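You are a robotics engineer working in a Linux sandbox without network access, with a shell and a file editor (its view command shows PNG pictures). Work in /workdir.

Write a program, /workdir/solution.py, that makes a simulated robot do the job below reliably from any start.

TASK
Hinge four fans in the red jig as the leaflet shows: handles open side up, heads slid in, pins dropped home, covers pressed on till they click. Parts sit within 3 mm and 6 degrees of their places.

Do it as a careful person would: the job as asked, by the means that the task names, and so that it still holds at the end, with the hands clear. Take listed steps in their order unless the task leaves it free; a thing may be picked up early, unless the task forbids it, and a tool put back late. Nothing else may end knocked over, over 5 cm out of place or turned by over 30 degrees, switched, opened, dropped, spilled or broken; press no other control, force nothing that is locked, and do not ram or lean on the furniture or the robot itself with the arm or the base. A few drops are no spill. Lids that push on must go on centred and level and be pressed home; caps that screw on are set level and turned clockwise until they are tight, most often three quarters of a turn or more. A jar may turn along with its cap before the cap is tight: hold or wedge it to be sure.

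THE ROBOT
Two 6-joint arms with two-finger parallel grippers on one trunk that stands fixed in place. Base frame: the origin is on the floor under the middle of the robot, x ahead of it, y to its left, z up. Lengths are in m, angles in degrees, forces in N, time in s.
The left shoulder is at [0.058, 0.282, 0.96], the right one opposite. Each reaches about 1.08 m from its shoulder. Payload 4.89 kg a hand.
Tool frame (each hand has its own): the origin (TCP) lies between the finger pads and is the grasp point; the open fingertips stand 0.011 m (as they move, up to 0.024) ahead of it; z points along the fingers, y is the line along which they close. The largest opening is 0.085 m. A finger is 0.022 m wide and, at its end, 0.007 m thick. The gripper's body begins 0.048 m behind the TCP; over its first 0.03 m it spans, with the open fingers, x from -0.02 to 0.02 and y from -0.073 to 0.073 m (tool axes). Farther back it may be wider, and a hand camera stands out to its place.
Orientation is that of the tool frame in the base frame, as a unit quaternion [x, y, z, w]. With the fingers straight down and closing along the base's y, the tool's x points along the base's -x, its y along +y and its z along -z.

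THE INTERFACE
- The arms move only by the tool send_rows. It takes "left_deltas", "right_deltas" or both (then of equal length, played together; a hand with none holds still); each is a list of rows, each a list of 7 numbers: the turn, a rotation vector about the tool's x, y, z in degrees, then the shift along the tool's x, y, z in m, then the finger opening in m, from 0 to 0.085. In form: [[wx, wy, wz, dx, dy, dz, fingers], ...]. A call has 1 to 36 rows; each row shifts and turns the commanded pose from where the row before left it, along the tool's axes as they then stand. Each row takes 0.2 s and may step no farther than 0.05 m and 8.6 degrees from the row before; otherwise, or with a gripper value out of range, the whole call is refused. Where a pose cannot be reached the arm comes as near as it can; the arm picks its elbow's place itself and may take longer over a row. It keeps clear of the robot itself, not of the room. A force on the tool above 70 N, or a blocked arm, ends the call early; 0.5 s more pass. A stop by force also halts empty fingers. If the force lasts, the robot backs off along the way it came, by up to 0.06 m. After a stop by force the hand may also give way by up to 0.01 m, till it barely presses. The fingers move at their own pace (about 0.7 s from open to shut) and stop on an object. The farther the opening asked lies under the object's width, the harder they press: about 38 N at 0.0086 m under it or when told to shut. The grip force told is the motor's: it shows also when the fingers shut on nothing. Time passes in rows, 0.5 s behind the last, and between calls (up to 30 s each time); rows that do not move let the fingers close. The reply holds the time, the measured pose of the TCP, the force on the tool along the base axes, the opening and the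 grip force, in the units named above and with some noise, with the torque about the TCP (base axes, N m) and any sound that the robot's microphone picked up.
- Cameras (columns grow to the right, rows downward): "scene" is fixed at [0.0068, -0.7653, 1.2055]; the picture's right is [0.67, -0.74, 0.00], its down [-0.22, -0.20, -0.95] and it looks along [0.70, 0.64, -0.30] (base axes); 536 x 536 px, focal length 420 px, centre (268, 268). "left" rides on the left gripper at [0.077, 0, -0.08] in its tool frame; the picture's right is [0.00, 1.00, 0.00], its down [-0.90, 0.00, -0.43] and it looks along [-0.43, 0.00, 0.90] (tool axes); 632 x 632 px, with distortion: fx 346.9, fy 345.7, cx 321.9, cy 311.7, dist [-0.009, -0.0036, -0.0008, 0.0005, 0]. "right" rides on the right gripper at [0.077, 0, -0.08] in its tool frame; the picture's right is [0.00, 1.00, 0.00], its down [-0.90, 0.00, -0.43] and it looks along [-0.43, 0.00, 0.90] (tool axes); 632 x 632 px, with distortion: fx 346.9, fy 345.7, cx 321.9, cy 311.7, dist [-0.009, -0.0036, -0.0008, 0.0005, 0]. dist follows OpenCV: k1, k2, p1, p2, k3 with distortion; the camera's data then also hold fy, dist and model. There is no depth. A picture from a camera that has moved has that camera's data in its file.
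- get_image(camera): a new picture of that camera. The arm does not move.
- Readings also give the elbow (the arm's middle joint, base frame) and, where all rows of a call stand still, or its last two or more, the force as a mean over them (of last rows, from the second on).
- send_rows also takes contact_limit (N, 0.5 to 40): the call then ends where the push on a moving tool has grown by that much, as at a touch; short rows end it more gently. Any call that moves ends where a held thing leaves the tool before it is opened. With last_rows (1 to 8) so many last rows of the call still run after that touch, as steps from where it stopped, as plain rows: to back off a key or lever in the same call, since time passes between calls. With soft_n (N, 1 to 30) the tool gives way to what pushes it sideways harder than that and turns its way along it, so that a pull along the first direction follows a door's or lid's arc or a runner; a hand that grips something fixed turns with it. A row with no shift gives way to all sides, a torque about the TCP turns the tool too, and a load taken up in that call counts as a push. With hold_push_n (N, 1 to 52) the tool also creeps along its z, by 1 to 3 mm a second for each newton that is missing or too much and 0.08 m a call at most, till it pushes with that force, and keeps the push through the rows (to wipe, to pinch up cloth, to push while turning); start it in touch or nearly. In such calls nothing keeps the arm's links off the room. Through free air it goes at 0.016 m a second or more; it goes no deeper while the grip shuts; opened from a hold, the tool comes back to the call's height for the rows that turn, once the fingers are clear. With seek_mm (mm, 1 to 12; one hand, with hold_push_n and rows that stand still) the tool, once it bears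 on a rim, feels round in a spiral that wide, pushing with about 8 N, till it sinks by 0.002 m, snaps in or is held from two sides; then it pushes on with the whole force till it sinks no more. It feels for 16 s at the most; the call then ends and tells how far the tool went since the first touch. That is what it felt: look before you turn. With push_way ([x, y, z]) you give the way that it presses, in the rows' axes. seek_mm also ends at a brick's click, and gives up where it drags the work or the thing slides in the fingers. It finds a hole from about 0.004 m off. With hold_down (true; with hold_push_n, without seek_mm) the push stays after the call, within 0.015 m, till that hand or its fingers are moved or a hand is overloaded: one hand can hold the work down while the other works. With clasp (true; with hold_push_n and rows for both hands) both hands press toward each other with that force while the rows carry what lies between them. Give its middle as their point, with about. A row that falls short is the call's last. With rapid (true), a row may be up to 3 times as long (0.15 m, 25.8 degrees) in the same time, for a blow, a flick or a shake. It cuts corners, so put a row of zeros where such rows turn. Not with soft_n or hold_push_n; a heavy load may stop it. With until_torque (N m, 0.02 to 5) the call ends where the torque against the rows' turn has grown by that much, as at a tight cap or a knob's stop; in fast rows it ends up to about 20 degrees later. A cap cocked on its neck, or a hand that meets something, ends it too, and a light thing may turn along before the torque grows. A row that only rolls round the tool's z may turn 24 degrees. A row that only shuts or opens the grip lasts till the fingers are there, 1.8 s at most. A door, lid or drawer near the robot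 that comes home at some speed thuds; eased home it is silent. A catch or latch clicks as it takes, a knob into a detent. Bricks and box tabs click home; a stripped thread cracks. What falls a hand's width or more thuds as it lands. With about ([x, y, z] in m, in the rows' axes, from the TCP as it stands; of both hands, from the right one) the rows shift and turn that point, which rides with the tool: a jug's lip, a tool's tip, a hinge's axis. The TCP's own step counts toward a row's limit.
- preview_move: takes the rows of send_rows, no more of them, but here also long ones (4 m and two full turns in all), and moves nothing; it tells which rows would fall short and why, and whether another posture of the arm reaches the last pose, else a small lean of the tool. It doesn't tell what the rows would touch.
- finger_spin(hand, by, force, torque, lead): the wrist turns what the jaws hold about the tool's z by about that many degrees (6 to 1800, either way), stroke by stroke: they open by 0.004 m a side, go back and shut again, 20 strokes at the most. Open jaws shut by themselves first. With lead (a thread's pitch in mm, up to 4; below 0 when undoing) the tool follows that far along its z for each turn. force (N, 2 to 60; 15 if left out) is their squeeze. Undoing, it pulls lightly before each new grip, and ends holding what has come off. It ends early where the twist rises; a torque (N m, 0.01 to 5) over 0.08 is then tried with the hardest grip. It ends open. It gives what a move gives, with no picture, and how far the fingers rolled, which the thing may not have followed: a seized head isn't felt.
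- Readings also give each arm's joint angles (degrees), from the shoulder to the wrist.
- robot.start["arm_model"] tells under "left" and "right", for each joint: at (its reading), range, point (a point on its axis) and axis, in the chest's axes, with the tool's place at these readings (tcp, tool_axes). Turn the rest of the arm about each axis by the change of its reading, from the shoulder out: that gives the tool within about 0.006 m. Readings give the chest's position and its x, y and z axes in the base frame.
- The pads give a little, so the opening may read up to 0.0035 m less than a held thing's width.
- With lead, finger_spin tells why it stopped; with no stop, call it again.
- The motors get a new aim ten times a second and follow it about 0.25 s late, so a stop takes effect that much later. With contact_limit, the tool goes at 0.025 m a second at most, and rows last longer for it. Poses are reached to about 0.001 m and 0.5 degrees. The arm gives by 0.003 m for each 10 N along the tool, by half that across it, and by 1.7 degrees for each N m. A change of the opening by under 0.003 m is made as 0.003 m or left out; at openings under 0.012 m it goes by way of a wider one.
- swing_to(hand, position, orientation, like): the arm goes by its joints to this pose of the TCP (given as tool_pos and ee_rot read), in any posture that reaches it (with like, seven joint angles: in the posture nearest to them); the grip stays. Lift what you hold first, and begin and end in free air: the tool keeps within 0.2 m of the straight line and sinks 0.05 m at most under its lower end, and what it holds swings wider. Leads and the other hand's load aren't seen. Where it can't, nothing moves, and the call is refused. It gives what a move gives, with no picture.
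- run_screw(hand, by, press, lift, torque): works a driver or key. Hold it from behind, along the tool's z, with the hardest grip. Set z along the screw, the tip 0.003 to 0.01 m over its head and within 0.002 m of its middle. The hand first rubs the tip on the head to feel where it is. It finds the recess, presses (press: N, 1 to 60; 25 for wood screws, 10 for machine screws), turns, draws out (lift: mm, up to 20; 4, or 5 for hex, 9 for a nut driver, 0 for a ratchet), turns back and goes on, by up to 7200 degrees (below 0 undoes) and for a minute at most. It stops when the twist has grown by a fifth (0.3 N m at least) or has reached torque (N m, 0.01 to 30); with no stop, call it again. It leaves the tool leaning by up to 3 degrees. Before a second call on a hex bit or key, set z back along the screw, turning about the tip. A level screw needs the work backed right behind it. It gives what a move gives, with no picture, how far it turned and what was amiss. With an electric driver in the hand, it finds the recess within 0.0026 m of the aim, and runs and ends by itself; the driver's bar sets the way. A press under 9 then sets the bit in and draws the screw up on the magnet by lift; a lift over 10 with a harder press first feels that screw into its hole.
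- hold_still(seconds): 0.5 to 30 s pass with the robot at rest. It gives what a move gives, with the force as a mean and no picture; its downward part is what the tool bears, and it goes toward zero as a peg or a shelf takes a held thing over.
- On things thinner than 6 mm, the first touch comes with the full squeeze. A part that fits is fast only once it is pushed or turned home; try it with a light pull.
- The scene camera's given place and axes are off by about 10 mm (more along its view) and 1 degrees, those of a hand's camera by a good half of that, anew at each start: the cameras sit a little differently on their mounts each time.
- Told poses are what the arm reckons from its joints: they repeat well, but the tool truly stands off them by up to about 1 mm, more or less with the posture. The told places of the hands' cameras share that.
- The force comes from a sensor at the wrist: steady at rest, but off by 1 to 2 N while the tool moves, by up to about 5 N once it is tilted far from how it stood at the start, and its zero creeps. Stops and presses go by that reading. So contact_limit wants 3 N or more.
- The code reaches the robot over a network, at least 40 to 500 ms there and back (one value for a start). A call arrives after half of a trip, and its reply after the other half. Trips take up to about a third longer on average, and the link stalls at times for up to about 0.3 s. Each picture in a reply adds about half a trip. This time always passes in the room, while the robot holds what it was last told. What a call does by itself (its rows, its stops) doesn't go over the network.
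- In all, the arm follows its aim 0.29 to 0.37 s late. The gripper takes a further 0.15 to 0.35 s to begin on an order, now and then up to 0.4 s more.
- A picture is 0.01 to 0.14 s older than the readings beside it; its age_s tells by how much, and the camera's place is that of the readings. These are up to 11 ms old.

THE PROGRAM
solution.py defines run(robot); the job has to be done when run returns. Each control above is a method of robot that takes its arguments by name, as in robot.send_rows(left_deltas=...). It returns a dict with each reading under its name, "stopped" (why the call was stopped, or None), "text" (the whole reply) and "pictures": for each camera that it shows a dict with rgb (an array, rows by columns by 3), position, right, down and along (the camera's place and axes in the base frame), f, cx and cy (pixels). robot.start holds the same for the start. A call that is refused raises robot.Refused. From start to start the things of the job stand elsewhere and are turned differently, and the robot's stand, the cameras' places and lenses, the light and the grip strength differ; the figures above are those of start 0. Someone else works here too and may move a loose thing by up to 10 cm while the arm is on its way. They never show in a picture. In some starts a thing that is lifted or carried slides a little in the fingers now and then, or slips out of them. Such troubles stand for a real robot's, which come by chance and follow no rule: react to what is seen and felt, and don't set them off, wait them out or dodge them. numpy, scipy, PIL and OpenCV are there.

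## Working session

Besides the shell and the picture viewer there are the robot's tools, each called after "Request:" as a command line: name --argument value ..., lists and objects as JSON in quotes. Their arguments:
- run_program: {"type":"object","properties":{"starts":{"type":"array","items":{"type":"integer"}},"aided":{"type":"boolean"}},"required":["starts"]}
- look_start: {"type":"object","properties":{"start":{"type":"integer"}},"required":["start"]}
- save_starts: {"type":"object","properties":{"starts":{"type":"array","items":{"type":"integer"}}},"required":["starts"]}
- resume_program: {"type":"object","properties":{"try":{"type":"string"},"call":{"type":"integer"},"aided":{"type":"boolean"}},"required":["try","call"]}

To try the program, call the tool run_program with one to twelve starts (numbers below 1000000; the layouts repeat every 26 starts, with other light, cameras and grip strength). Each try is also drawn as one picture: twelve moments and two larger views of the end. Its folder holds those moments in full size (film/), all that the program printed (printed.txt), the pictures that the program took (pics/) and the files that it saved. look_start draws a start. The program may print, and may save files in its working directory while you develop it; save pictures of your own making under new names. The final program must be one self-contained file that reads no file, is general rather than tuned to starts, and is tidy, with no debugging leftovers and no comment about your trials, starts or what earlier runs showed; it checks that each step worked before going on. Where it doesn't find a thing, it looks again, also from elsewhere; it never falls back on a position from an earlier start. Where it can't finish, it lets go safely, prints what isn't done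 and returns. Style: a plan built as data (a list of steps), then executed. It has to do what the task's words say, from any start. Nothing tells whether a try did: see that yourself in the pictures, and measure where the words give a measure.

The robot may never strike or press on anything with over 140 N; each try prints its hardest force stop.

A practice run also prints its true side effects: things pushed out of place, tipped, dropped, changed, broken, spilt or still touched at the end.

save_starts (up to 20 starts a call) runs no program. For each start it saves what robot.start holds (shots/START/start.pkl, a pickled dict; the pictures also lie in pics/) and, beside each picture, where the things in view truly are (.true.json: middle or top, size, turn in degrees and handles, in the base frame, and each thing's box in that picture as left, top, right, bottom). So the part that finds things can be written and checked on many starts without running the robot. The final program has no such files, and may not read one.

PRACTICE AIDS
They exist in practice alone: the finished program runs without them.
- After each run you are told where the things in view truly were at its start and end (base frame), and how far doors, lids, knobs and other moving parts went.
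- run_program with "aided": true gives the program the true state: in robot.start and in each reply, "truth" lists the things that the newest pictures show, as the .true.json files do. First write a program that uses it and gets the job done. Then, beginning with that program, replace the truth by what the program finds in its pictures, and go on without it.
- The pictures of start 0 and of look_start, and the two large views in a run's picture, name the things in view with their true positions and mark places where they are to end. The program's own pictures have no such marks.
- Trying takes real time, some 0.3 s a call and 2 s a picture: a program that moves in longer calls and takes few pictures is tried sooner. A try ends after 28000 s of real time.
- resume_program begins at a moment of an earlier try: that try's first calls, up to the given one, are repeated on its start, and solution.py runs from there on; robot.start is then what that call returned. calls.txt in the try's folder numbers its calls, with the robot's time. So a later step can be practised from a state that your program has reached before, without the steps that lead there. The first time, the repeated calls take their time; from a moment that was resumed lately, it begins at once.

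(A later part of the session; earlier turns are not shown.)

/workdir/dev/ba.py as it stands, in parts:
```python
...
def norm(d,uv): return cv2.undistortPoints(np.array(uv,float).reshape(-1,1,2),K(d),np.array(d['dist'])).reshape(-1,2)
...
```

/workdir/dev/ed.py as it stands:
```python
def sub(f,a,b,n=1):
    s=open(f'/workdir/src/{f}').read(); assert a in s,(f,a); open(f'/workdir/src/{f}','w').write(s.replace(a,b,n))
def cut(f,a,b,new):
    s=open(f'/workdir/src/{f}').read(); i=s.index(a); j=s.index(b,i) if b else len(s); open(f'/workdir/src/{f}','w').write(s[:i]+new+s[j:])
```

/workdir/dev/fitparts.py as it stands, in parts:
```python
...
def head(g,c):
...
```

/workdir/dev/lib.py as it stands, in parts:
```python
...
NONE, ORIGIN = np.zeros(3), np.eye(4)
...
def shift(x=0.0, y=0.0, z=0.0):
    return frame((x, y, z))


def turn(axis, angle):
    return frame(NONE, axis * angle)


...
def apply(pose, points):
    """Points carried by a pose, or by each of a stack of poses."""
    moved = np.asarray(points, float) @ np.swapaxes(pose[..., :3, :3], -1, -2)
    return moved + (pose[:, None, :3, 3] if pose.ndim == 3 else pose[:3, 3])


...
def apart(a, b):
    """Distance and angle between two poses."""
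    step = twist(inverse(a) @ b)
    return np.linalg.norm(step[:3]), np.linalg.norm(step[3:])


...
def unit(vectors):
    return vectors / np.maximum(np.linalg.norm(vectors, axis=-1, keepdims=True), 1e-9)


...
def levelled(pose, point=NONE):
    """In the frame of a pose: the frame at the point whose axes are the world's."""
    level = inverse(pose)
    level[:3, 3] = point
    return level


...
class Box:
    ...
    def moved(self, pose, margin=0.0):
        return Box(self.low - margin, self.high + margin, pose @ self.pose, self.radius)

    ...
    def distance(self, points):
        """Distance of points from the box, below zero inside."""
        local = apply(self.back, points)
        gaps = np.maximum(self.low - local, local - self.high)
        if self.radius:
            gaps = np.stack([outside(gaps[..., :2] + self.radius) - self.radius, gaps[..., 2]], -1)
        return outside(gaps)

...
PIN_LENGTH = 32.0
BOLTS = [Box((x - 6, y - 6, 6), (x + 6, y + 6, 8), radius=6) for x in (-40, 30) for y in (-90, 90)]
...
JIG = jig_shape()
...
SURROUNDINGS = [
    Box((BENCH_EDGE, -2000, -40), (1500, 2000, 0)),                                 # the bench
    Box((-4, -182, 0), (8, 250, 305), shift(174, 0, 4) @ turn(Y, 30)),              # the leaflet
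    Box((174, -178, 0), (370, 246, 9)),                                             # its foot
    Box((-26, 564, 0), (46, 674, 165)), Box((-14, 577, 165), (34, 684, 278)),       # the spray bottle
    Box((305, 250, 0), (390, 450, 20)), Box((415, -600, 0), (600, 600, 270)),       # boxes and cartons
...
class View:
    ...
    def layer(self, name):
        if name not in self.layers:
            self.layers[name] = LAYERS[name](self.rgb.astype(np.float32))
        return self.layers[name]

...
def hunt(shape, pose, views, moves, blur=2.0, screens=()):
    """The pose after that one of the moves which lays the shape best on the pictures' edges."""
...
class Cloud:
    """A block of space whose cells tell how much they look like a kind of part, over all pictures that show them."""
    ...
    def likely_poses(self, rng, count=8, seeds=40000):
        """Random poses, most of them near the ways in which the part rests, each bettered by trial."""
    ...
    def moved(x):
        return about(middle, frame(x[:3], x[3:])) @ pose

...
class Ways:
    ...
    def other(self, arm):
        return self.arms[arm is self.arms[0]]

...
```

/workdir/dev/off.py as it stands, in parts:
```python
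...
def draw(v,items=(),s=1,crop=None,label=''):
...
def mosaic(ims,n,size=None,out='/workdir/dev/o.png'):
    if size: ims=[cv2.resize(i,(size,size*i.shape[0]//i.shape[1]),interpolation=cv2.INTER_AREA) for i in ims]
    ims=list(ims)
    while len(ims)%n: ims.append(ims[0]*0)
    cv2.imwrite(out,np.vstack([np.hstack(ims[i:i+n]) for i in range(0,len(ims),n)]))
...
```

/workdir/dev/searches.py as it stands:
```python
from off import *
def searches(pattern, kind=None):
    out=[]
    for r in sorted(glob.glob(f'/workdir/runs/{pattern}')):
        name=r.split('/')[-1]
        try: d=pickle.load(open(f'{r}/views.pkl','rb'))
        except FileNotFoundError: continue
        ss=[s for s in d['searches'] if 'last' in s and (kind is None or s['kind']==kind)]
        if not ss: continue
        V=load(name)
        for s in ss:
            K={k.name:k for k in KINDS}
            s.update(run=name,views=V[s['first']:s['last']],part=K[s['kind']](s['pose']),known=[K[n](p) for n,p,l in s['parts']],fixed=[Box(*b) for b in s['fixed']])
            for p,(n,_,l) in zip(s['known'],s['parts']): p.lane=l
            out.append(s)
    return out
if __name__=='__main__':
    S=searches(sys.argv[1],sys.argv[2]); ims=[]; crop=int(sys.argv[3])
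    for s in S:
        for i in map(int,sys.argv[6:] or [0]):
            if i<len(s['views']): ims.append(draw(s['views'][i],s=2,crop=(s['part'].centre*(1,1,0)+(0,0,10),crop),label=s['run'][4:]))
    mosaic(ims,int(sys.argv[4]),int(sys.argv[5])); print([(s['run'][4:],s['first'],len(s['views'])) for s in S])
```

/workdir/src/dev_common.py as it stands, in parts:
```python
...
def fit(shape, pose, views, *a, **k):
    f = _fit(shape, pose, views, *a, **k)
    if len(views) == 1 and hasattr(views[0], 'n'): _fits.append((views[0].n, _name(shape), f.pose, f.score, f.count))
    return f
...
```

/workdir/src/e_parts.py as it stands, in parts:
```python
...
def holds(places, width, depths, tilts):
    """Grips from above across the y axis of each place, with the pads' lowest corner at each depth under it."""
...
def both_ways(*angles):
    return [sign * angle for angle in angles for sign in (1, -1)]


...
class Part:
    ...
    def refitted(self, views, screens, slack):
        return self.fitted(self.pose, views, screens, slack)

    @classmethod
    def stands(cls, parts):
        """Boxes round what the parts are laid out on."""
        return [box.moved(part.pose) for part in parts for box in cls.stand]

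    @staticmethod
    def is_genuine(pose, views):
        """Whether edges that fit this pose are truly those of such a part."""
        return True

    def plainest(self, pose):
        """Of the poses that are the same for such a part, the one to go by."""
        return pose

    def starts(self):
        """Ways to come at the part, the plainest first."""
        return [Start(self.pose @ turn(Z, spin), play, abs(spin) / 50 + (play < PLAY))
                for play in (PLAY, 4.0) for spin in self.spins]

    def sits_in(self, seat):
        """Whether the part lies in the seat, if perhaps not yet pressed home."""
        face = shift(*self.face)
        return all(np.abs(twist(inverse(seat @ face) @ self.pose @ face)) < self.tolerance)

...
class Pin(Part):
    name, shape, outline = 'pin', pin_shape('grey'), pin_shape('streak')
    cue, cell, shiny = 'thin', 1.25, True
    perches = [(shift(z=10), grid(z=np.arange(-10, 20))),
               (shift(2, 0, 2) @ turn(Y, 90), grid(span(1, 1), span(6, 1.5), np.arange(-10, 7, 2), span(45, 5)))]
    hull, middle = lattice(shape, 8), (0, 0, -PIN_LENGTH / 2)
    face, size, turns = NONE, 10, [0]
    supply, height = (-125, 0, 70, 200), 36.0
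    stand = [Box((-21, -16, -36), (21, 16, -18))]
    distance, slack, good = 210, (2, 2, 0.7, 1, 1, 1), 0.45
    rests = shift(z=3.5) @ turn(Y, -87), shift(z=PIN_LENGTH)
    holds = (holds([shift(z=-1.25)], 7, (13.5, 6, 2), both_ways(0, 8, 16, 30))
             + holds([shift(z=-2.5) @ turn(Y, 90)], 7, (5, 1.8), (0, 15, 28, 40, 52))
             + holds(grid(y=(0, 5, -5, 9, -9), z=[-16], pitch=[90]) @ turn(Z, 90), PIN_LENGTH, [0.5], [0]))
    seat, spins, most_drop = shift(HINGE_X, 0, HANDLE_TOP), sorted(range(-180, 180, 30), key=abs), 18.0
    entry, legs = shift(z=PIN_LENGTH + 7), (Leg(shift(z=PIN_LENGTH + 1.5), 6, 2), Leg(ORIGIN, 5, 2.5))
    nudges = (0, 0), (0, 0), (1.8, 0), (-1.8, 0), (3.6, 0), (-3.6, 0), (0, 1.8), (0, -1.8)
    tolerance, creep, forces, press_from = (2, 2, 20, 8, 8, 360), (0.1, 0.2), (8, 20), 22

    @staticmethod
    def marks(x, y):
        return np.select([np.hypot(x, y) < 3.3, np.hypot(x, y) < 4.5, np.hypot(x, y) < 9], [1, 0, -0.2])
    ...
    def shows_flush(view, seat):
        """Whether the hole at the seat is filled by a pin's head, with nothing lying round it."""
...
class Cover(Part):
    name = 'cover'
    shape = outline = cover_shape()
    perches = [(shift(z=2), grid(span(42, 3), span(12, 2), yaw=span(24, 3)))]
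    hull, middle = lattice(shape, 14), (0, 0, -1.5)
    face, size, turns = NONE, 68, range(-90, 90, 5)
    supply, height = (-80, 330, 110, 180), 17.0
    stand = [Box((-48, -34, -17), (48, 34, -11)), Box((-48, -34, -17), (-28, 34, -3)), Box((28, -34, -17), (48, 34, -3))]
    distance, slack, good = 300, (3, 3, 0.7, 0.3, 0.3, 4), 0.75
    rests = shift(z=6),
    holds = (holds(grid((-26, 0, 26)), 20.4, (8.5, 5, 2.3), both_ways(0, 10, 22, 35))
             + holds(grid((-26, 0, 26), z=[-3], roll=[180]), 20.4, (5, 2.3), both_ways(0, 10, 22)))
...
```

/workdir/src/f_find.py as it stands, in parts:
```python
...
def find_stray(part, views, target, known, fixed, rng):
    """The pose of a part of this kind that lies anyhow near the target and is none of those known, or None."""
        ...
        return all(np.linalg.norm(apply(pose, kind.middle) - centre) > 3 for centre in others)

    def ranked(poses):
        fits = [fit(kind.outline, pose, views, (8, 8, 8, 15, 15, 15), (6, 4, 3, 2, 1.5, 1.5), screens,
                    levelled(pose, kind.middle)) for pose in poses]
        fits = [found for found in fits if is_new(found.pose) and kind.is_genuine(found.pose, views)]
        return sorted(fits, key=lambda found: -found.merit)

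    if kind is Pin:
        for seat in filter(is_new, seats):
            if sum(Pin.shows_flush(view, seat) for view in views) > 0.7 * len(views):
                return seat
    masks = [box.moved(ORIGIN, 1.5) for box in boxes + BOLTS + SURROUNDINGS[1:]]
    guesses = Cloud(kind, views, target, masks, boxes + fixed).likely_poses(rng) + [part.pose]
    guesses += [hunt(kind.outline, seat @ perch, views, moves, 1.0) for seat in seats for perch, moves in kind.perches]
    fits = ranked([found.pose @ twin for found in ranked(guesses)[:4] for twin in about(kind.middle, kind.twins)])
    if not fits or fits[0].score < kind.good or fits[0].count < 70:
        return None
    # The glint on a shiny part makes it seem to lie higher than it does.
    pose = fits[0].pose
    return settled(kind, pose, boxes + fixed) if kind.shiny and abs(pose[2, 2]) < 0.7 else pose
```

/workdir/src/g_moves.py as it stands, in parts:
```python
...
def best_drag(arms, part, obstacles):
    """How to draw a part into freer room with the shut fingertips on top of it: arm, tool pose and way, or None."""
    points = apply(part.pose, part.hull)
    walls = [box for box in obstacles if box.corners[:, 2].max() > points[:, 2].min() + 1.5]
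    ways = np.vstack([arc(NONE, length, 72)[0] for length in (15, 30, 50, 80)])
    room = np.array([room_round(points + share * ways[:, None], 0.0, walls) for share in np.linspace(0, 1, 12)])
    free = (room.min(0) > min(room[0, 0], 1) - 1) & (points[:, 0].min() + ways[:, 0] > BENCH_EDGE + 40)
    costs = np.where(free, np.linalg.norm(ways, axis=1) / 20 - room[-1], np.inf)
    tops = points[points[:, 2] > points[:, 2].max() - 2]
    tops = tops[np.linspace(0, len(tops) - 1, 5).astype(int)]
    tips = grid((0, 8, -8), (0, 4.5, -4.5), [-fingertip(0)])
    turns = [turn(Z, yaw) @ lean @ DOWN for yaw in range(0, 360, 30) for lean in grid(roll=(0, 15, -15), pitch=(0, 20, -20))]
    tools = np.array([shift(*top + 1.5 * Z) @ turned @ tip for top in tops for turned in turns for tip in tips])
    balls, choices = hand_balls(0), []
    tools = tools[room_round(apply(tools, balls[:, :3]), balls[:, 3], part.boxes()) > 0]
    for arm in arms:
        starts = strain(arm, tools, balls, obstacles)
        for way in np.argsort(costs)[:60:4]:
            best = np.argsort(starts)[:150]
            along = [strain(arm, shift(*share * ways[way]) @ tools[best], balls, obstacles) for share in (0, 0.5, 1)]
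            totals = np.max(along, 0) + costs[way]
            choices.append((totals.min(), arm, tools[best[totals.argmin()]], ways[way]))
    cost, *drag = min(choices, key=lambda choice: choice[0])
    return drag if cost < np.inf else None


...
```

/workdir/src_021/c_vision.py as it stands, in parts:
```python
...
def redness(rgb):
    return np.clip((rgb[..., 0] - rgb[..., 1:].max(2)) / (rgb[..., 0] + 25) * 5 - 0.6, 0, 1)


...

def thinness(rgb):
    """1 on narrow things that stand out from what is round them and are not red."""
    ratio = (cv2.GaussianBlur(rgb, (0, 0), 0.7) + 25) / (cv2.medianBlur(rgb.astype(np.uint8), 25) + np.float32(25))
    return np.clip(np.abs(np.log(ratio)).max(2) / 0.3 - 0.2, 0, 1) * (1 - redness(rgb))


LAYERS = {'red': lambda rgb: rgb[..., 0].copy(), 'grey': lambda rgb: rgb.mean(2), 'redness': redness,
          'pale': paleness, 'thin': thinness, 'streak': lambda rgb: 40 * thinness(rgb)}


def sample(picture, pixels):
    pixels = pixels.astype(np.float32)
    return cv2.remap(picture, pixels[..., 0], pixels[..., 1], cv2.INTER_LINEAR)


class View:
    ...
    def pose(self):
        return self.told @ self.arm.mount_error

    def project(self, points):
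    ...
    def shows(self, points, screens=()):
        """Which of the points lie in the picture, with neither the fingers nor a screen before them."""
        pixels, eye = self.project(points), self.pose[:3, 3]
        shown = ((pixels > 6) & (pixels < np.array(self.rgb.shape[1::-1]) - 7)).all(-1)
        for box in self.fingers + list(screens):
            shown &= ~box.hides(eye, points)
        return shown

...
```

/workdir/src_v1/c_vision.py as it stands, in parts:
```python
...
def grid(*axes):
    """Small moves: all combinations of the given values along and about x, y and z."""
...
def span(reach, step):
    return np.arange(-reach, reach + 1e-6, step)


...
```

View /workdir/dev/o.png

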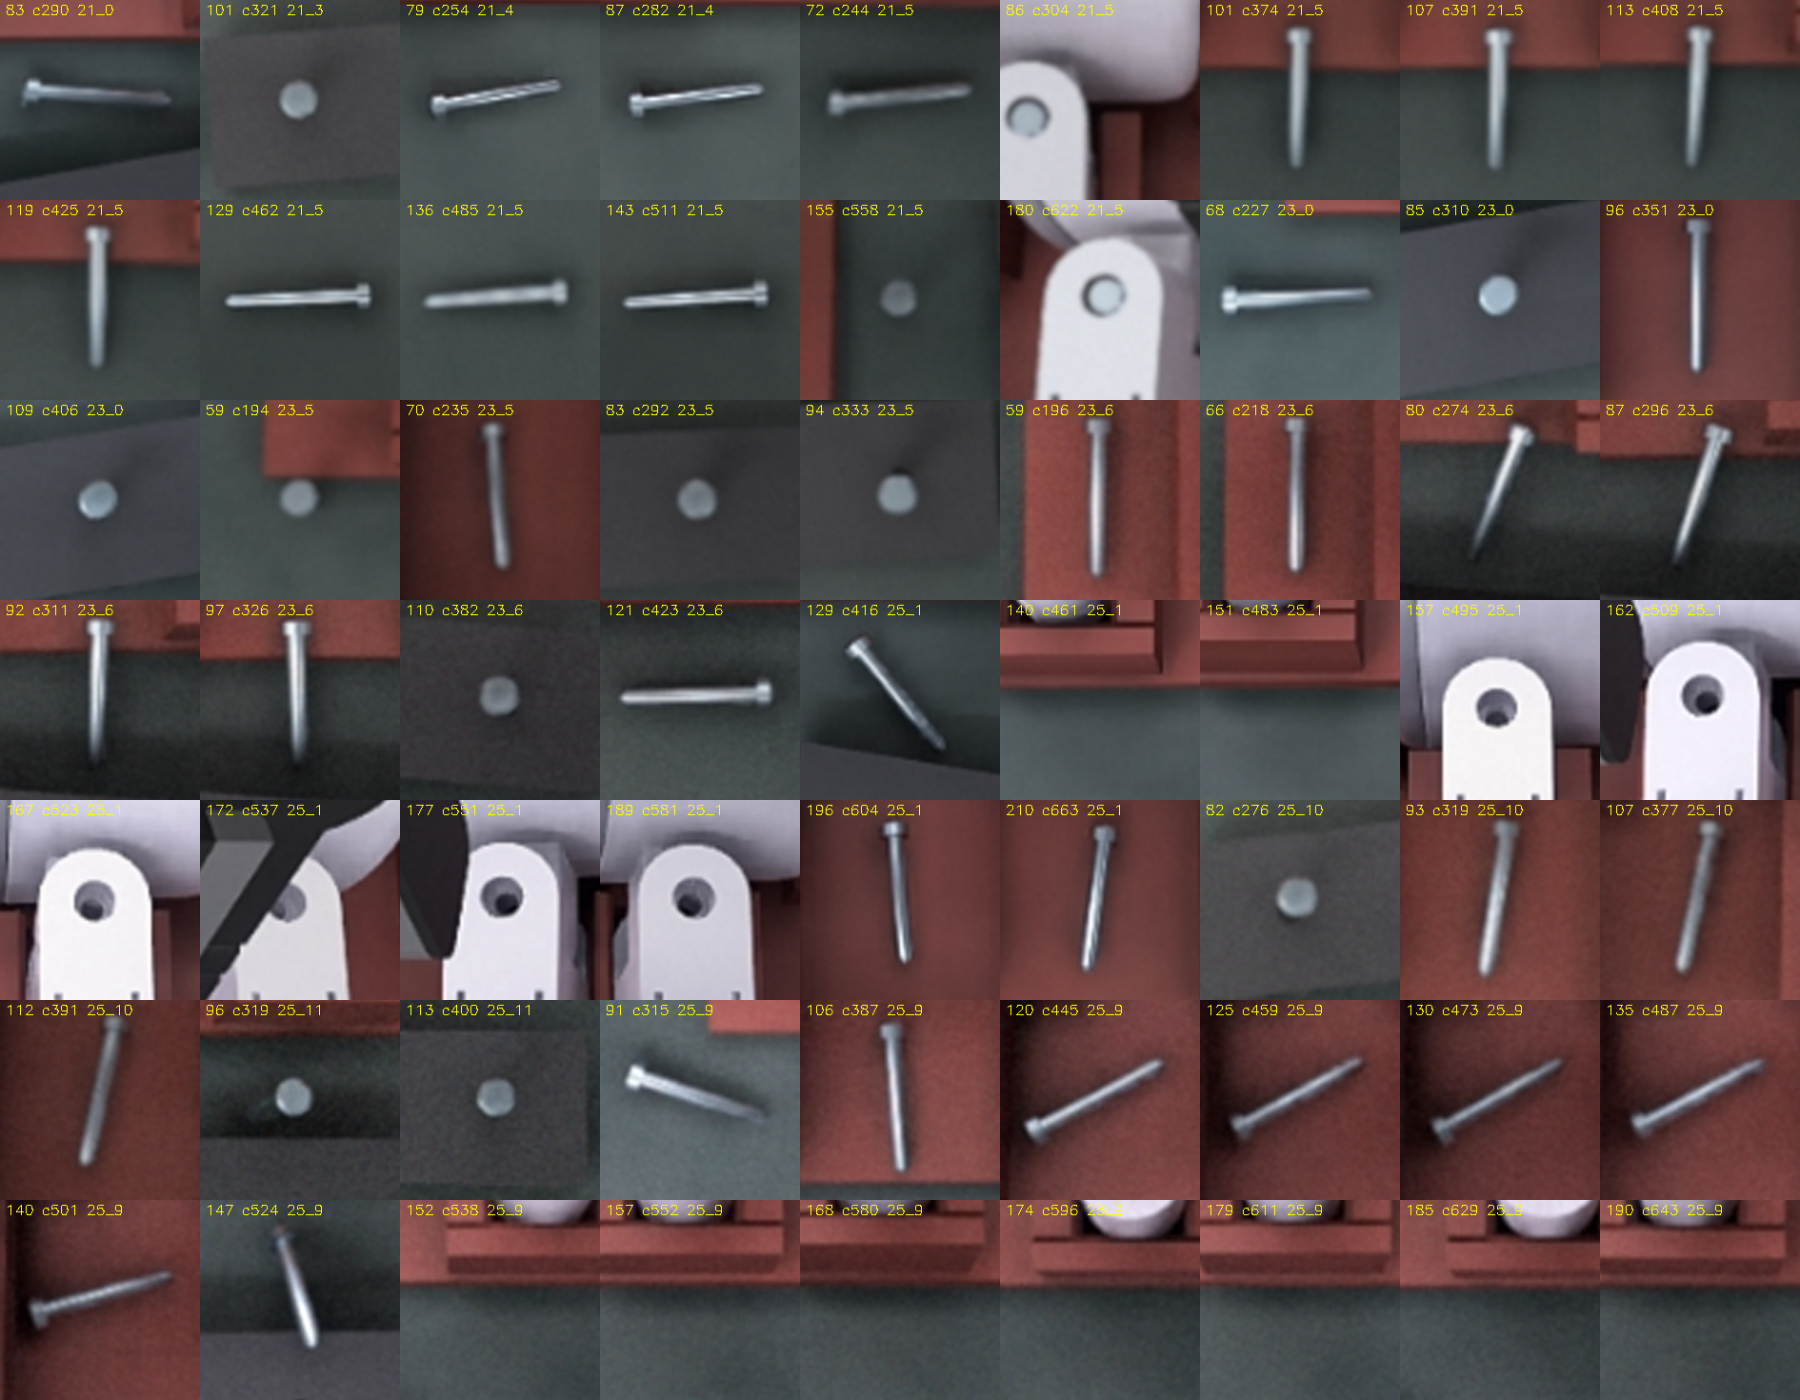

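```bash
cd /workdir; cp -r src src_025; cd dev; python3 - <<'E'
from ed import *
cut('c_vision.py','def thinness(rgb):','LAYERS =','''def thinness(rgb):
    """1 on narrow things that are not red and are brighter than what is round them, or darker if that is white."""
    ground = cv2.medianBlur(rgb.astype(np.uint8), 25).astype(np.float32)
    contrast = np.log((cv2.GaussianBlur(rgb, (0, 0), 0.7) + 25) / (ground + 25))
    contrast = np.maximum(contrast.max(2), -contrast.min(2) * (ground.min(2) > 165))
    return np.clip(contrast / 0.3 - 0.2, 0, 1) * (1 - redness(rgb))


''')
# a pin in the hole is told by shows_flush alone
sub('f_find.py','''    if kind is Pin:
        for seat in filter(is_new, seats):
            if sum(Pin.shows_flush(view, seat) for view in views) > 0.7 * len(views):
                return seat
''','''    if kind is Pin:
        for seat in filter(is_new, seats):
            if sum(Pin.shows_flush(view, seat) for view in views) > 0.7 * len(views):
                return seat
''')
sub('f_find.py','kind.is_genuine(found.pose, views)]','kind.is_genuine(found.pose, views, seats)]')
sub('e_parts.py','''    def is_genuine(pose, views):
        """Whether edges''','''    def is_genuine(pose, views, seats):
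        """Whether edges''')
sub('e_parts.py','''    def is_genuine(pose, views):
        """A bare''','''    def is_genuine(pose, views, seats):
        """A bare''')
sub('e_parts.py','''    def plainest(self, pose):
        """The pin is round''','''    @staticmethod
    def is_genuine(pose, views, seats):
        """An empty hole has the outline of a pin's head."""
        return all(apart(pose, seat)[0] > 3.5 for seat in seats)

    def slides(self, ways):
        """Drawn sideways, it rolls out from under the finger."""
        return np.abs(unit(ways) @ unit(self.pose[:3, 2] * (1, 1, 0))) > 0.9

    def plainest(self, pose):
        """The pin is round''')
sub('e_parts.py','''    def plainest(self, pose):
        """Of the poses''','''    def slides(self, ways):
        """Along which of the ways the part follows a finger that bears on it."""
        return True

    def plainest(self, pose):
        """Of the poses''')
sub('g_moves.py','''    costs = np.where(free, np''','''    costs = np.where(free & part.slides(ways), np''')
sub('e_parts.py','''             + holds(grid(y=(0, 5, -5, 9, -9), z=[-16], pitch=[90]) @ turn(Z, 90), PIN_LENGTH, [0.5], [0]))''',
'''             + holds(grid(z=(-15.5, -25, -33), pitch=[90]), 4, [1.2], both_ways(0, 10))
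             + holds(grid(y=(0, 5, -5, 9, -9), z=[-16], pitch=[90]) @ turn(Z, 90), PIN_LENGTH, [0.5], both_ways(0, 8)))''')
sub('e_parts.py','''    perches = [(shift(z=2), grid(span(42, 3), span(12, 2), yaw=span(24, 3)))]''',
'''    perches = [(shift(z=2), grid(span(42, 3), span(12, 2), yaw=span(24, 3))),
               *[(shift(y=30) @ turn(Z, yaw), grid(span(42, 6), span(51, 3), yaw=span(15, 3))) for yaw in (60, 90, 120)]]''')
E
cd ..; ./build.sh common; cd dev; cat > t.py <<'E'
from searches import *
import time
def eul(p): return np.r_[p[:3,3], Rotation.from_matrix(p[:3,:3]).as_euler('xyz', degrees=True)].round().astype(int)
S=searches(sys.argv[1],sys.argv[2]); n=0
for s in S:
    if s['found'] is None and len(sys.argv)<4: continue
    t=time.time(); r=find_stray(s['part'],s['views'],s['target'],s['known'],s['fixed'],np.random.default_rng(0))
    old=s['found']; n+=1
    same=(r is None and old is None) or (r is not None and old is not None and np.linalg.norm(apply(r,s['part'].middle)-apply(old,s['part'].middle))<2.5)
    if not same: print(s['run'],s['first'],s['target'].round(),'old',old if old is None else eul(old),'new',r if r is None else eul(r),round(time.time()-t,1),flush=True)
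print(n)
E
cp t.py refind.py; python3 refind.py '02[1-5]*' pin
```

```text
2055 solution.py
021_start0 83 [-85. -56.  15.] old [-78 -81   6 -48 -79 -43] new None 3.3
021_start3 101 [-125.  -13.   15.] old [-133  -13   37   -1   -2  -82] new None 3.1
021_start5 86 [45. 46. 15.] old [  68   35   11 -159  -19  -24] new [45 45 54  0  0  0] 0.0
021_start5 155 [ -22. -200.   15.] old [ -22 -200   33    0    0   70] new None 2.9
021_start5 180 [  12. -250.   15.] old [  45 -135   57   -7   -9    0] new None 2.6
023_start0 85 [-85. -54.  15.] old [-116  -54   37   -2    3  -12] new None 3.2
023_start0 109 [-112.  -94.   15.] old [-111  -93   37    0    0   87] new None 2.9
023_start5 59 [-17. 173.  15.] old [-71 173  33   1   0 173] new None 3.0
023_start5 83 [-125.  -32.   15.] old [-138  -32   37   -6   -2 -103] new None 3.0
023_start5 94 [-86. -72.  15.] old [-138  -72   37    1   -1  -79] new None 3.2
023_start6 80 [-16.  -0.  15.] old [-62 -17   9  30  74  10] new None 3.5
023_start6 110 [-116.  -45.   15.] old [-116  -43   37   -4    2   15] new [45 52 57  6 87 -4] 3.2
025_start1 140 [-86.  -0.  15.] old [-69  57   3 -73 -82 -15] new [  49 -127   57  -63   82  -75] 3.2
025_start1 151 [-112.    0.   15.] old [-69  57   4 -85 -54  -5] new None 2.9
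025_start1 157 [-69.  41.  15.] old [48 45 55  1 25  0] new None 3.1
025_start1 162 [18.  1. 15.] old [ 45  46  55 -10  -2   0] new None 3.2
025_start1 167 [39. 93. 15.] old [46 44 56 21 10  0] new None 3.0
025_start1 172 [ 6. 84. 15.] old [ 45 -46  56  22   8   1] new [ 48 -44  57  -9  88  12] 3.1
025_start1 177 [ 6. -7. 15.] old [45 45 55  0 -1 -1] new None 3.2
025_start1 189 [12.  0. 15.] old [ 45 -45  56   9   0   0] new [  20   53   57    1   87 -175] 3.3
025_start10 82 [-125.   31.   15.] old [-125   30   38   -4    0 -146] new None 3.0
025_start11 96 [-85. 102.  15.] old [-84  55  33   7   0 135] new None 3.0
025_start11 113 [-106.  -68.   15.] old [-107  -68   37    1    1   43] new [ 51 131  57   6  88  18] 3.0
025_start9 91 [-34. 171.  15.] old [-75 202   3 -19 -88 -90] new None 2.9
025_start9 152 [ -90. -116.   15.] old [ -69 -142    3    2  -88   83] new None 3.0
025_start9 157 [ -95. -140.   15.] old [ -68 -153    3   67  -84   22] new None 2.8
025_start9 168 [-112. -125.   15.] old [ -69 -123    3   80  -76 -169] new [ 40 -37  57  -3  88  -6] 2.8
025_start9 174 [ -66. -143.   15.] old [ -68 -110    3  -45  -87  -43] new None 2.9
025_start9 179 [ -94. -140.   15.] old [ -68 -120    3    2  -88  -93] new None 2.9
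025_start9 185 [ -69. -136.   15.] old [ -69 -139    3   77  -80   11] new None 2.9
025_start9 190 [ -88. -146.   15.] old [ -69 -153    3  -70  -83  158] new None 2.8
63
```

```bash
cd /workdir/dev; timeout 550 python3 refind.py '025_start11' cover all
```

```text
025_start11 128 [-0. 13. 15.] old None new [-4 83 57  0  0 92] 3.7
025_start11 128 [-0. 13. 15.] old None new [-4 83 57  0  0 92] 3.6
025_start11 133 [-50.   0.  15.] old None new [-3 83 58  7  0 92] 3.5
025_start11 133 [-50.   0.  15.] old None new [-3 83 58  7  0 92] 3.4
025_start11 138 [200.   0.  15.] old None new [-4 84 58 -8  0 92] 3.4
025_start11 138 [200.   0.  15.] old None new [-4 84 58 -8  0 92] 3.4
025_start11 143 [-50. 250.  15.] old None new [-4 84 57  0  0 92] 2.9
025_start11 143 [-50. 250.  15.] old None new [-4 84 57  0  0 92] 2.7
025_start11 184 [ -7. 234.  15.] old None new [-4 83 57  1  0 92] 2.7
025_start11 184 [ -7. 234.  15.] old None new [-4 83 57  1  0 92] 2.7
025_start11 189 [  9. 261.  15.] old None new [-4 84 57 -2  0 92] 2.5
025_start11 189 [  9. 261.  15.] old None new [-4 84 57 -2  0 92] 2.5
025_start11 209 [ 4. 47. 15.] old None new [-4 87 57  2  0 92] 3.5
025_start11 209 [ 4. 47. 15.] old None new [-4 87 57  2  0 92] 3.4
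025_start11 218 [ 1. 44. 15.] old None new [-2 83 57 -3  0 92] 3.5
025_start11 218 [ 1. 44. 15.] old None new [-2 83 57 -3  0 92] 3.4
025_start11 227 [ 4. 45. 15.] old None new [-3 89 57  2  1 92] 3.4
025_start11 227 [ 4. 45. 15.] old None new [-3 89 57  2  1 92] 3.4
025_start11 236 [ 1. 46. 15.] old None new [-2 89 57 -5  0 93] 3.4
025_start11 236 [ 1. 46. 15.] old None new [-2 89 57 -5  0 93] 3.5
025_start11 245 [ 1. 44. 15.] old None new [-1 81 57 -4  0 93] 3.5
025_start11 245 [ 1. 44. 15.] old None new [-1 81 57 -4  0 93] 3.6
55
```

```bash
cd /workdir/dev; cat > dbg.py <<'E'
from searches import *
def eul(p): return np.r_[p[:3,3], Rotation.from_matrix(p[:3,:3]).as_euler('xyz', degrees=True)].round().astype(int)
s=[s for s in searches(sys.argv[1],sys.argv[2]) if s['first']==int(sys.argv[3])][0]
kind=type(s['part']); views=s['views']; target=s['target']; known=s['known']; fixed=s['fixed']
boxes = [box for other in known for box in other.boxes()]
screens = [box.moved(ORIGIN, 0.5) for box in boxes + JIG.screens if box.distance(target) < 200]
masks = [box.moved(ORIGIN, 1.5) for box in boxes + BOLTS + SURROUNDINGS[1:]]
seats = [other.pose @ kind.seat for other in known if isinstance(other, Handle) and other.lane is not None]
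g=Cloud(kind, views, target, masks, boxes + fixed).likely_poses(np.random.default_rng(0))+[s['part'].pose]
g+=[hunt(kind.outline, seat @ perch, views, moves, 1.0) for seat in seats for perch, moves in kind.perches]
if s['found'] is not None: g.append(s['found'])
for p in g:
    f=fit(kind.outline,p,views,(8,8,8,15,15,15),(6,4,3,2,1.5,1.5),screens,levelled(p,kind.middle))
    print(eul(p),'->',eul(f.pose),round(f.score,2),f.count,round(f.merit),kind.is_genuine(f.pose,views,seats))
ims=[]
for v in views[:4]:
    ims+=[draw(v,[],s=1),cv2.cvtColor((255*v.layer(kind.cue)).astype(np.uint8)[::-1,::-1],cv2.COLOR_GRAY2BGR)]
mosaic(ims,4,480)
E
python3 dbg.py 025_start10 pin 82
```

```text
[-125   30   38    7   -1  -61] -> [-125   30   38   18   11  -57] 0.3 428 -44 True
[-127   31   42    6   15 -171] -> [-126   31   38    5   21 -170] 0.3 363 -35 True
[-126   31   39    6   -9  -29] -> [-126   30   37   16   -8  -30] 0.27 382 -50 True
[-127   31   43   12   -7  -90] -> [-126   31   37   20   -6  -90] 0.33 329 -23 True
[-126   30   43   -3   -7   65] -> [-125   30   38    2  -25   64] 0.34 371 -21 True
[-126   30   43   -1    5 -149] -> [-125   30   38  -19   14 -151] 0.37 400 -11 True
[-127   25   46  -29  -15  142] -> [-128   23   48  -39  -16  143] 0.09 269 -83 True
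[-130   22   51  -17  -30  101] -> [-129   22   49  -19  -34  102] 0.08 308 -98 True
[-126   31   66   -1    0    0] -> [-125   33   65   -3    5    0] 0.08 338 -107 True
[ 45 -45  55   0   0   0] -> [ 45 -44  55  -1  -1   0] 0.5 10 1 False
[ 49 -45  55 179  90 174] -> [ 49 -45  55   4  89 -10] 0.07 89 -30 True
[  46 -135   67    0    0    0] -> [  47 -133   66   -6    6    0] 0.2 30 -6 True
[  38 -134   55  177   90 -169] -> [  38 -133   56    2   89   16] 0.69 29 8 True
[ 45 135  55   0   0   0] -> [ 45 135  55   0  -2   0] 0.5 10 1 False
[  37  132   56 -163   90  177] -> [ 38 133  60   0  81 -20] 0.22 90 -16 True
[45 45 55  0  0  0] -> [46 45 55  1  2  0] 1.0 30 18 False
[  45   45   55 -128   90 -148] -> [ 46  44  53 176  85 157] 0.31 137 -12 False
[-125   30   38   -4    0 -146] -> [-125   30   38  -25    0 -147] 0.3 304 -30 True
```

View /workdir/dev/o.png

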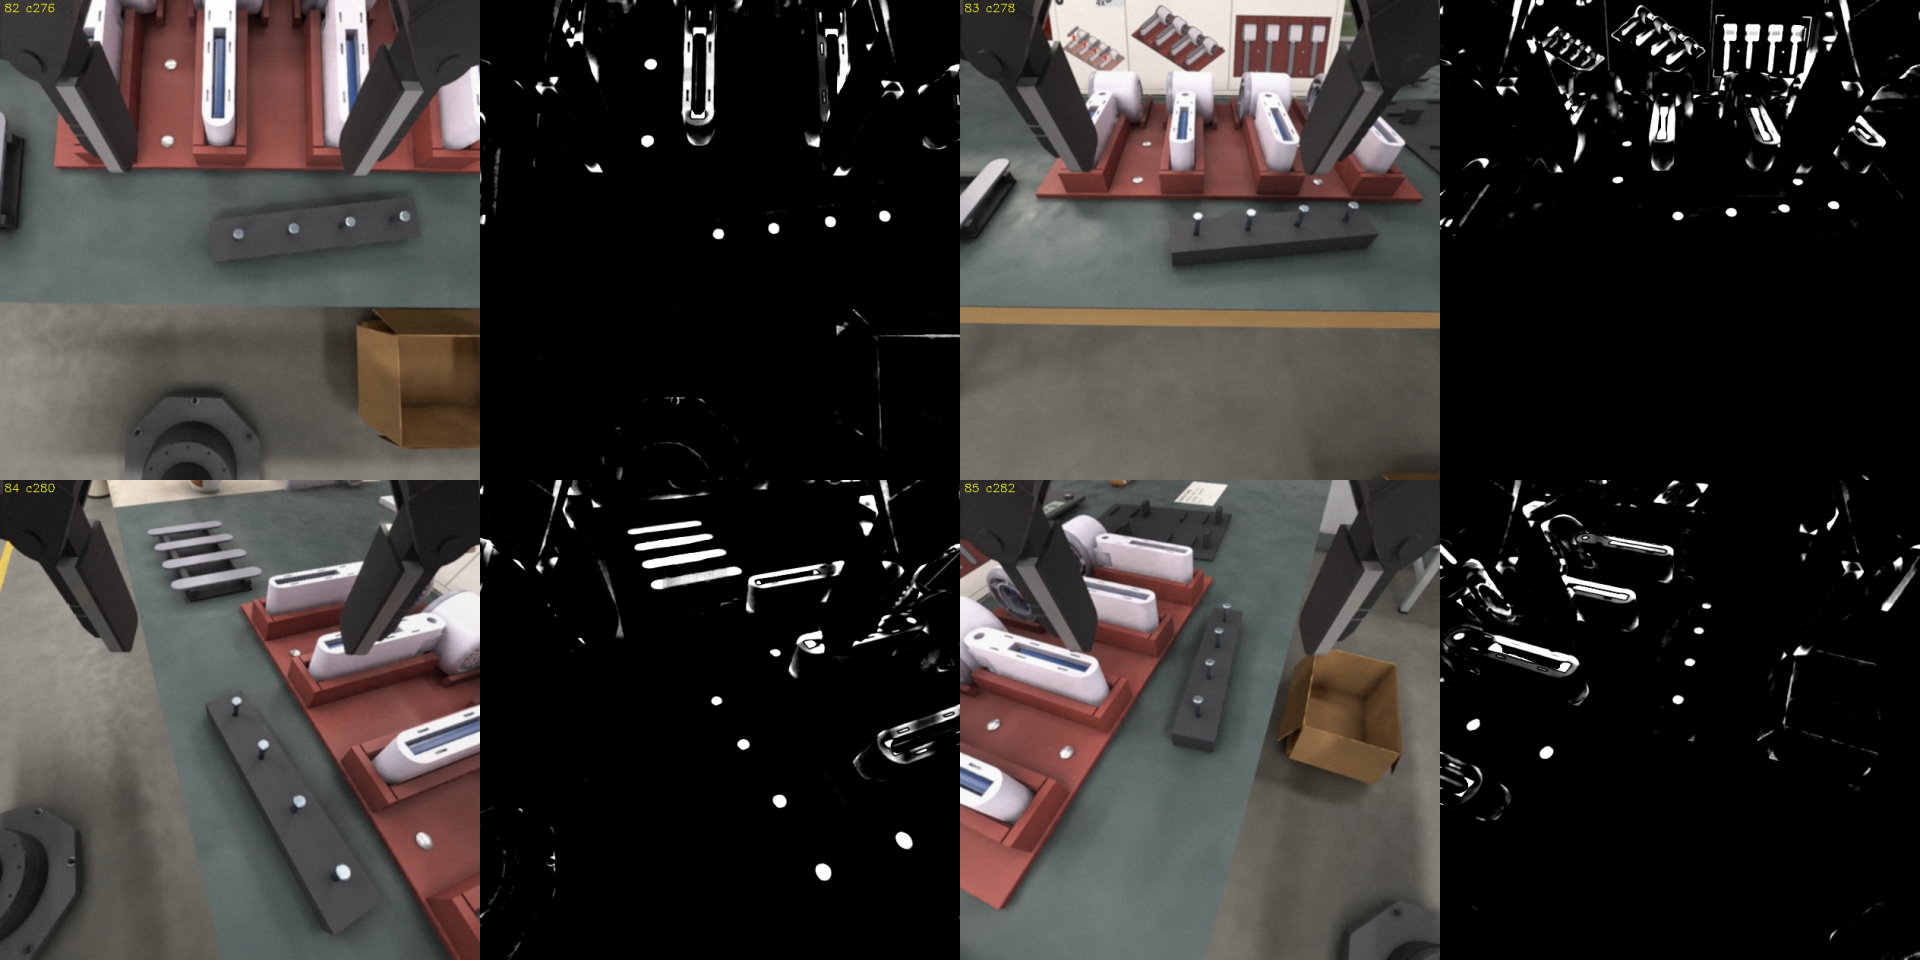

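```bash
cd /workdir/dev; python3 - <<'E'
from ed import *
cut('c_vision.py','def thinness(rgb):','def sample(','''def standing_out(rgb):
    """How much brighter and how much darker than its ground a narrow thing is, unless it is red; and the ground."""
    ground = cv2.medianBlur(rgb.astype(np.uint8), 25).astype(np.float32)
    ratio = np.log((cv2.GaussianBlur(rgb, (0, 0), 0.7) + 25) / (ground + 25))
    return *(np.clip((sign * ratio).max(2) / 0.3 - 0.2, 0, 1) * (1 - redness(rgb)) for sign in (1, -1)), ground


def streaks(rgb):
    return 40 * np.maximum(*standing_out(rgb)[:2])


def steeliness(rgb):
    """1 on narrow things that are bright on a dark ground or dark on a white one, but are not white plastic."""
    brighter, darker, ground = standing_out(rgb)
    plastic = cv2.morphologyEx(rgb[..., 0], cv2.MORPH_OPEN, np.ones((4, 4))) > 215
    return np.maximum(brighter, darker * (ground.min(2) > 165)) * ~plastic


LAYERS = {'red': lambda rgb: rgb[..., 0].copy(), 'grey': lambda rgb: rgb.mean(2), 'redness': redness,
          'pale': paleness, 'streak': streaks, 'steel': steeliness}


''')
sub('e_parts.py',"'thin', 1.25","'steel', 1.25")
cut('e_parts.py','''        """An empty hole has the outline''','    def slides','''        """Shadows, rims and empty holes have such outlines too. Steel shows along a lying pin and on top of another."""
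        points = apply(pose, np.outer(np.linspace(-1, 2 - PIN_LENGTH, 1 if pose[2, 2] > 0.8 else 15), Z))
        steel = np.hstack([sample(view.layer('steel'), view.project(points[None]))[0, view.shows(points)] for view in views])
        if hasattr(Pin, 'log'): Pin.log = steel.mean() if len(steel) else -1
        return steel.sum() > 0.3 * len(steel) and all(apart(pose, seat)[0] > 3.5 for seat in seats)

''')
E
cd ..; ./build.sh common; cd dev; cat > t.py <<'E'
from searches import *
Pin.log=0
def eul(p): return np.r_[p[:3,3], p[2,2]*10].round().astype(int)
for s in searches('02[1-5]*','pin'):
    if s['found'] is None: continue
    Pin.is_genuine(s['found'],s['views'],[]); print(s['run'][1:3]+'_'+s['run'][9:],s['first'],round(float(Pin.log),2),end=' | ')
E
python3 t.py; python3 refind.py '02[1-5]*' pin
```

```text
2068 solution.py
21_0 83 0.86 | 21_3 101 0.6 | 21_4 79 0.87 | 21_4 87 0.95 | 21_5 72 0.96 | 21_5 86 0.02 | 21_5 101 0.93 | 21_5 107 0.93 | 21_5 113 0.94 | 21_5 119 0.95 | 21_5 129 0.98 | 21_5 136 0.98 | 21_5 143 0.98 | 21_5 155 0.8 | 21_5 180 0.34 | 23_0 68 0.8 | 23_0 85 0.6 | 23_0 96 0.92 | 23_0 109 0.6 | 23_5 59 1.0 | 23_5 70 0.86 | 23_5 83 1.0 | 23_5 94 1.0 | 23_6 59 0.83 | 23_6 66 0.79 | 23_6 80 0.78 | 23_6 87 0.9 | 23_6 92 0.9 | 23_6 97 0.84 | 23_6 110 0.6 | 23_6 121 0.97 | 25_1 129 0.85 | 25_1 140 0.0 | 25_1 151 0.0 | 25_1 157 1.0 | 25_1 162 1.0 | 25_1 167 1.0 | 25_1 172 0.5 | 25_1 177 1.0 | 25_1 189 1.0 | 25_1 196 0.87 | 25_1 210 0.97 | 25_10 82 0.6 | 25_10 93 0.96 | 25_10 107 0.77 | 25_10 112 0.99 | 25_11 96 0.4 | 25_11 113 0.6 | 25_9 91 0.71 | 25_9 106 0.93 | 25_9 120 0.89 | 25_9 125 0.89 | 25_9 130 0.93 | 25_9 135 0.86 | 25_9 140 0.89 | 25_9 147 0.43 | 25_9 152 0.0 | 25_9 157 0.0 | 25_9 168 0.0 | 25_9 174 0.03 | 25_9 179 0.02 | 25_9 185 0.04 | 25_9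 190 0.0 | 021_start5 86 [45. 46. 15.] old [  68   35   11 -159  -19  -24] new [45 45 54  0  0  0] 0.0
021_start5 180 [  12. -250.   15.] old [  45 -135   57   -7   -9    0] new None 2.6
025_start1 140 [-86.  -0.  15.] old [-69  57   3 -73 -82 -15] new [-114  -87    3   79  -77    2] 3.5
025_start1 151 [-112.    0.   15.] old [-69  57   4 -85 -54  -5] new None 3.2
025_start1 157 [-69.  41.  15.] old [48 45 55  1 25  0] new None 2.8
025_start1 162 [18.  1. 15.] old [ 45  46  55 -10  -2   0] new None 3.1
025_start1 167 [39. 93. 15.] old [46 44 56 21 10  0] new None 3.1
025_start1 172 [ 6. 84. 15.] old [ 45 -46  56  22   8   1] new None 3.1
025_start1 177 [ 6. -7. 15.] old [45 45 55  0 -1 -1] new None 3.2
025_start1 189 [12.  0. 15.] old [ 45 -45  56   9   0   0] new None 3.2
025_start11 96 [-85. 102.  15.] old [-84  55  33   7   0 135] new None 3.4
025_start9 152 [ -90. -116.   15.] old [ -69 -142    3    2  -88   83] new [ -77  -32    2 -180   58 -163] 3.2
025_start9 157 [ -95. -140.   15.] old [ -68 -153    3   67  -84   22] new None 2.9
025_start9 168 [-112. -125.   15.] old [ -69 -123    3   80  -76 -169] new None 2.5
025_start9 174 [ -66. -143.   15.] old [ -68 -110    3  -45  -87  -43] new None 2.6
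025_start9 179 [ -94. -140.   15.] old [ -68 -120    3    2  -88  -93] new None 2.8
025_start9 185 [ -69. -136.   15.] old [ -69 -139    3   77  -80   11] new None 2.7
025_start9 190 [ -88. -146.   15.] old [ -69 -153    3  -70  -83  158] new [-66 -75  59 144   1 162] 3.5
63
```

```bash
cd /workdir/dev; python3 - <<'E'
from ed import *
cut('c_vision.py','def steeliness(rgb):','LAYERS =','''def steeliness(rgb):
    """1 on narrow things that are bright on a dark ground or dark on a white one."""
    brighter, darker, ground = standing_out(rgb)
    return np.maximum(brighter, darker * (ground.min(2) > 165))


''')
cut('e_parts.py','''        """Shadows, rims and''','    def slides','''        """Shadows, white rims and empty holes have such outlines too. A standing pin shows steel only on top."""
        stands = pose[2, 2] > 0.8
        points = apply(pose, np.outer(np.linspace(-1, 2 - PIN_LENGTH, 1 if stands else 15), Z))
        steel = []
        for view in views:
            pixels = view.project(points[None])
            worth = sample(view.layer('steel'), pixels) * (stands | (sample(view.layer('red'), pixels) < 225))
            steel += list(worth[0, view.shows(points)])
        if hasattr(Pin, 'log'): Pin.log = np.mean(steel) if len(steel) else -1
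        return sum(steel) > 0.3 * len(steel) and all(apart(pose, seat)[0] > 3.5 for seat in seats)

''')
E
cd ..; ./build.sh common; cd dev; cat > refind.py <<'E'
from searches import *
import time
def eul(p): return np.r_[p[:3,3], Rotation.from_matrix(p[:3,:3]).as_euler('xyz', degrees=True)].round().astype(int)
S=searches(sys.argv[1],sys.argv[2]); n=0; ims=[]
for s in S:
    if (s['found'] is None) != (len(sys.argv)>3): continue
    t=time.time(); r=find_stray(s['part'],s['views'],s['target'],s['known'],s['fixed'],np.random.default_rng(0))
    old=s['found']; n+=1; k=s['part']
    same=(r is None and old is None) or (r is not None and old is not None and np.linalg.norm(apply(r,k.middle)-apply(old,k.middle))<2.5)
    if not same:
        print(s['run'][1:],s['first'],'old',old if old is None else eul(old)[:3],'new',r if r is None else eul(r),flush=True)
        if r is not None: ims+=[draw(v,[(k.outline,r)],s=4,crop=(apply(r,k.middle),90 if k.name=='pin' else 200),label=s['run'][4:]) for v in s['views'][:3]]
print(n)
if ims: mosaic(ims,6,300)
E
python3 refind.py '02[1-5]*' pin
```

```text
2072 solution.py
21_start5 86 old [68 35 11] new [45 45 54  0  0  0]
21_start5 180 old [  45 -135   57] new None
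25_start1 140 old [-69  57   3] new [-114  -87    3   79  -77    2]
25_start1 151 old [-69  57   4] new None
25_start1 157 old [48 45 55] new None
25_start1 162 old [45 46 55] new None
25_start1 167 old [46 44 56] new None
25_start1 172 old [ 45 -46  56] new None
25_start1 177 old [45 45 55] new None
25_start1 189 old [ 45 -45  56] new None
25_start11 96 old [-84  55  33] new None
25_start9 152 old [ -69 -142    3] new [-76 -35   3 122 -10  89]
25_start9 157 old [ -68 -153    3] new None
25_start9 168 old [ -69 -123    3] new None
25_start9 174 old [ -68 -110    3] new None
25_start9 179 old [ -68 -120    3] new None
25_start9 185 old [ -69 -139    3] new None
25_start9 190 old [ -69 -153    3] new None
63
```

View /workdir/dev/o.png

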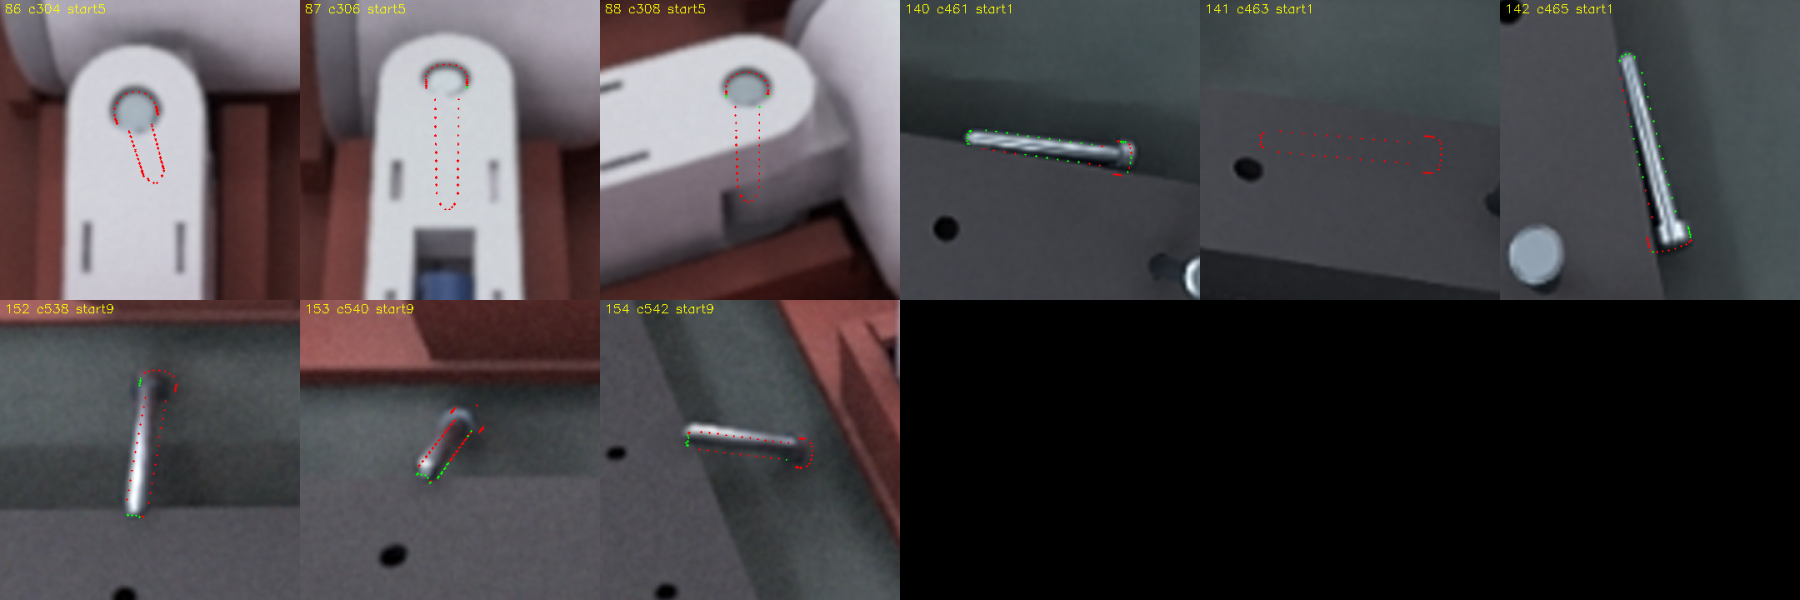

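```bash
cd /workdir/dev; python3 dbg.py 025_start11 pin 96 | cut -c1-110
```

```text
[-86  56  38  13  13 173] -> [-85  55  33   4  16 173] 0.4 400 -2 True
[-84  55  34  -2 -17 -50] -> [-85  55  33   7 -14 -50] 0.37 378 -11 True
[ -85   56   37   13   -6 -108] -> [ -85   55   33   16   -2 -107] 0.38 360 -6 True
[ -85   55   33   19   -3 -138] -> [ -85   55   33   15    6 -135] 0.39 370 -5 True
[ -83   53   28 -166  -11 -119] -> [ -84   54   30 -167   -8 -118] 0.29 256 -28 True
[-84  52  25 174 -17 -45] -> [-84  54  31 176 -15 -45] 0.3 246 -23 True
[-85  58  40   3 -19 -81] -> [-84  60  41   5 -20 -81] 0.25 362 -56 True
[-85  57  41   1 -13 -55] -> [-84  58  41  -2 -17 -55] 0.22 366 -66 False
[-85 102  53   0   0   0] -> [-85 107  58  -1 -12  -1] 0.09 299 -93 False
[45 45 55  0  0  0] -> [45 45 55 -2  5  0] 0.67 48 13 False
[ 43  45  55 139  90 119] -> [ 44  45  54 -39  90 -56] 0.39 135 -2 False
[  46 -134   60    0    0    0] -> [  42 -124   60   -3    4    0] 0.41 74 0 False
[  50 -128   55  -88   90  -88] -> [  45 -132   55   -6   88  -12] 0.54 50 7 False
[ 45 135  55   0   0   0] -> [ 44 135  55   0  -6   0] 0.53 77 10 False
[ 45 135  55 110  90  89] -> [ 46 134  54 178  89 158] 0.27 160 -21 False
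[ 45 -44  55   0   0   0] -> [ 45 -44  55  -3   0   0] 0.55 11 2 False
[  49  -38   56 -151   90 -166] -> [  49  -38   56 -177   88  169] 0.33 63 -4 False
[-84  55  33   7   0 135] -> [-84  55  33   7   0 135] 0.46 404 23 True
```

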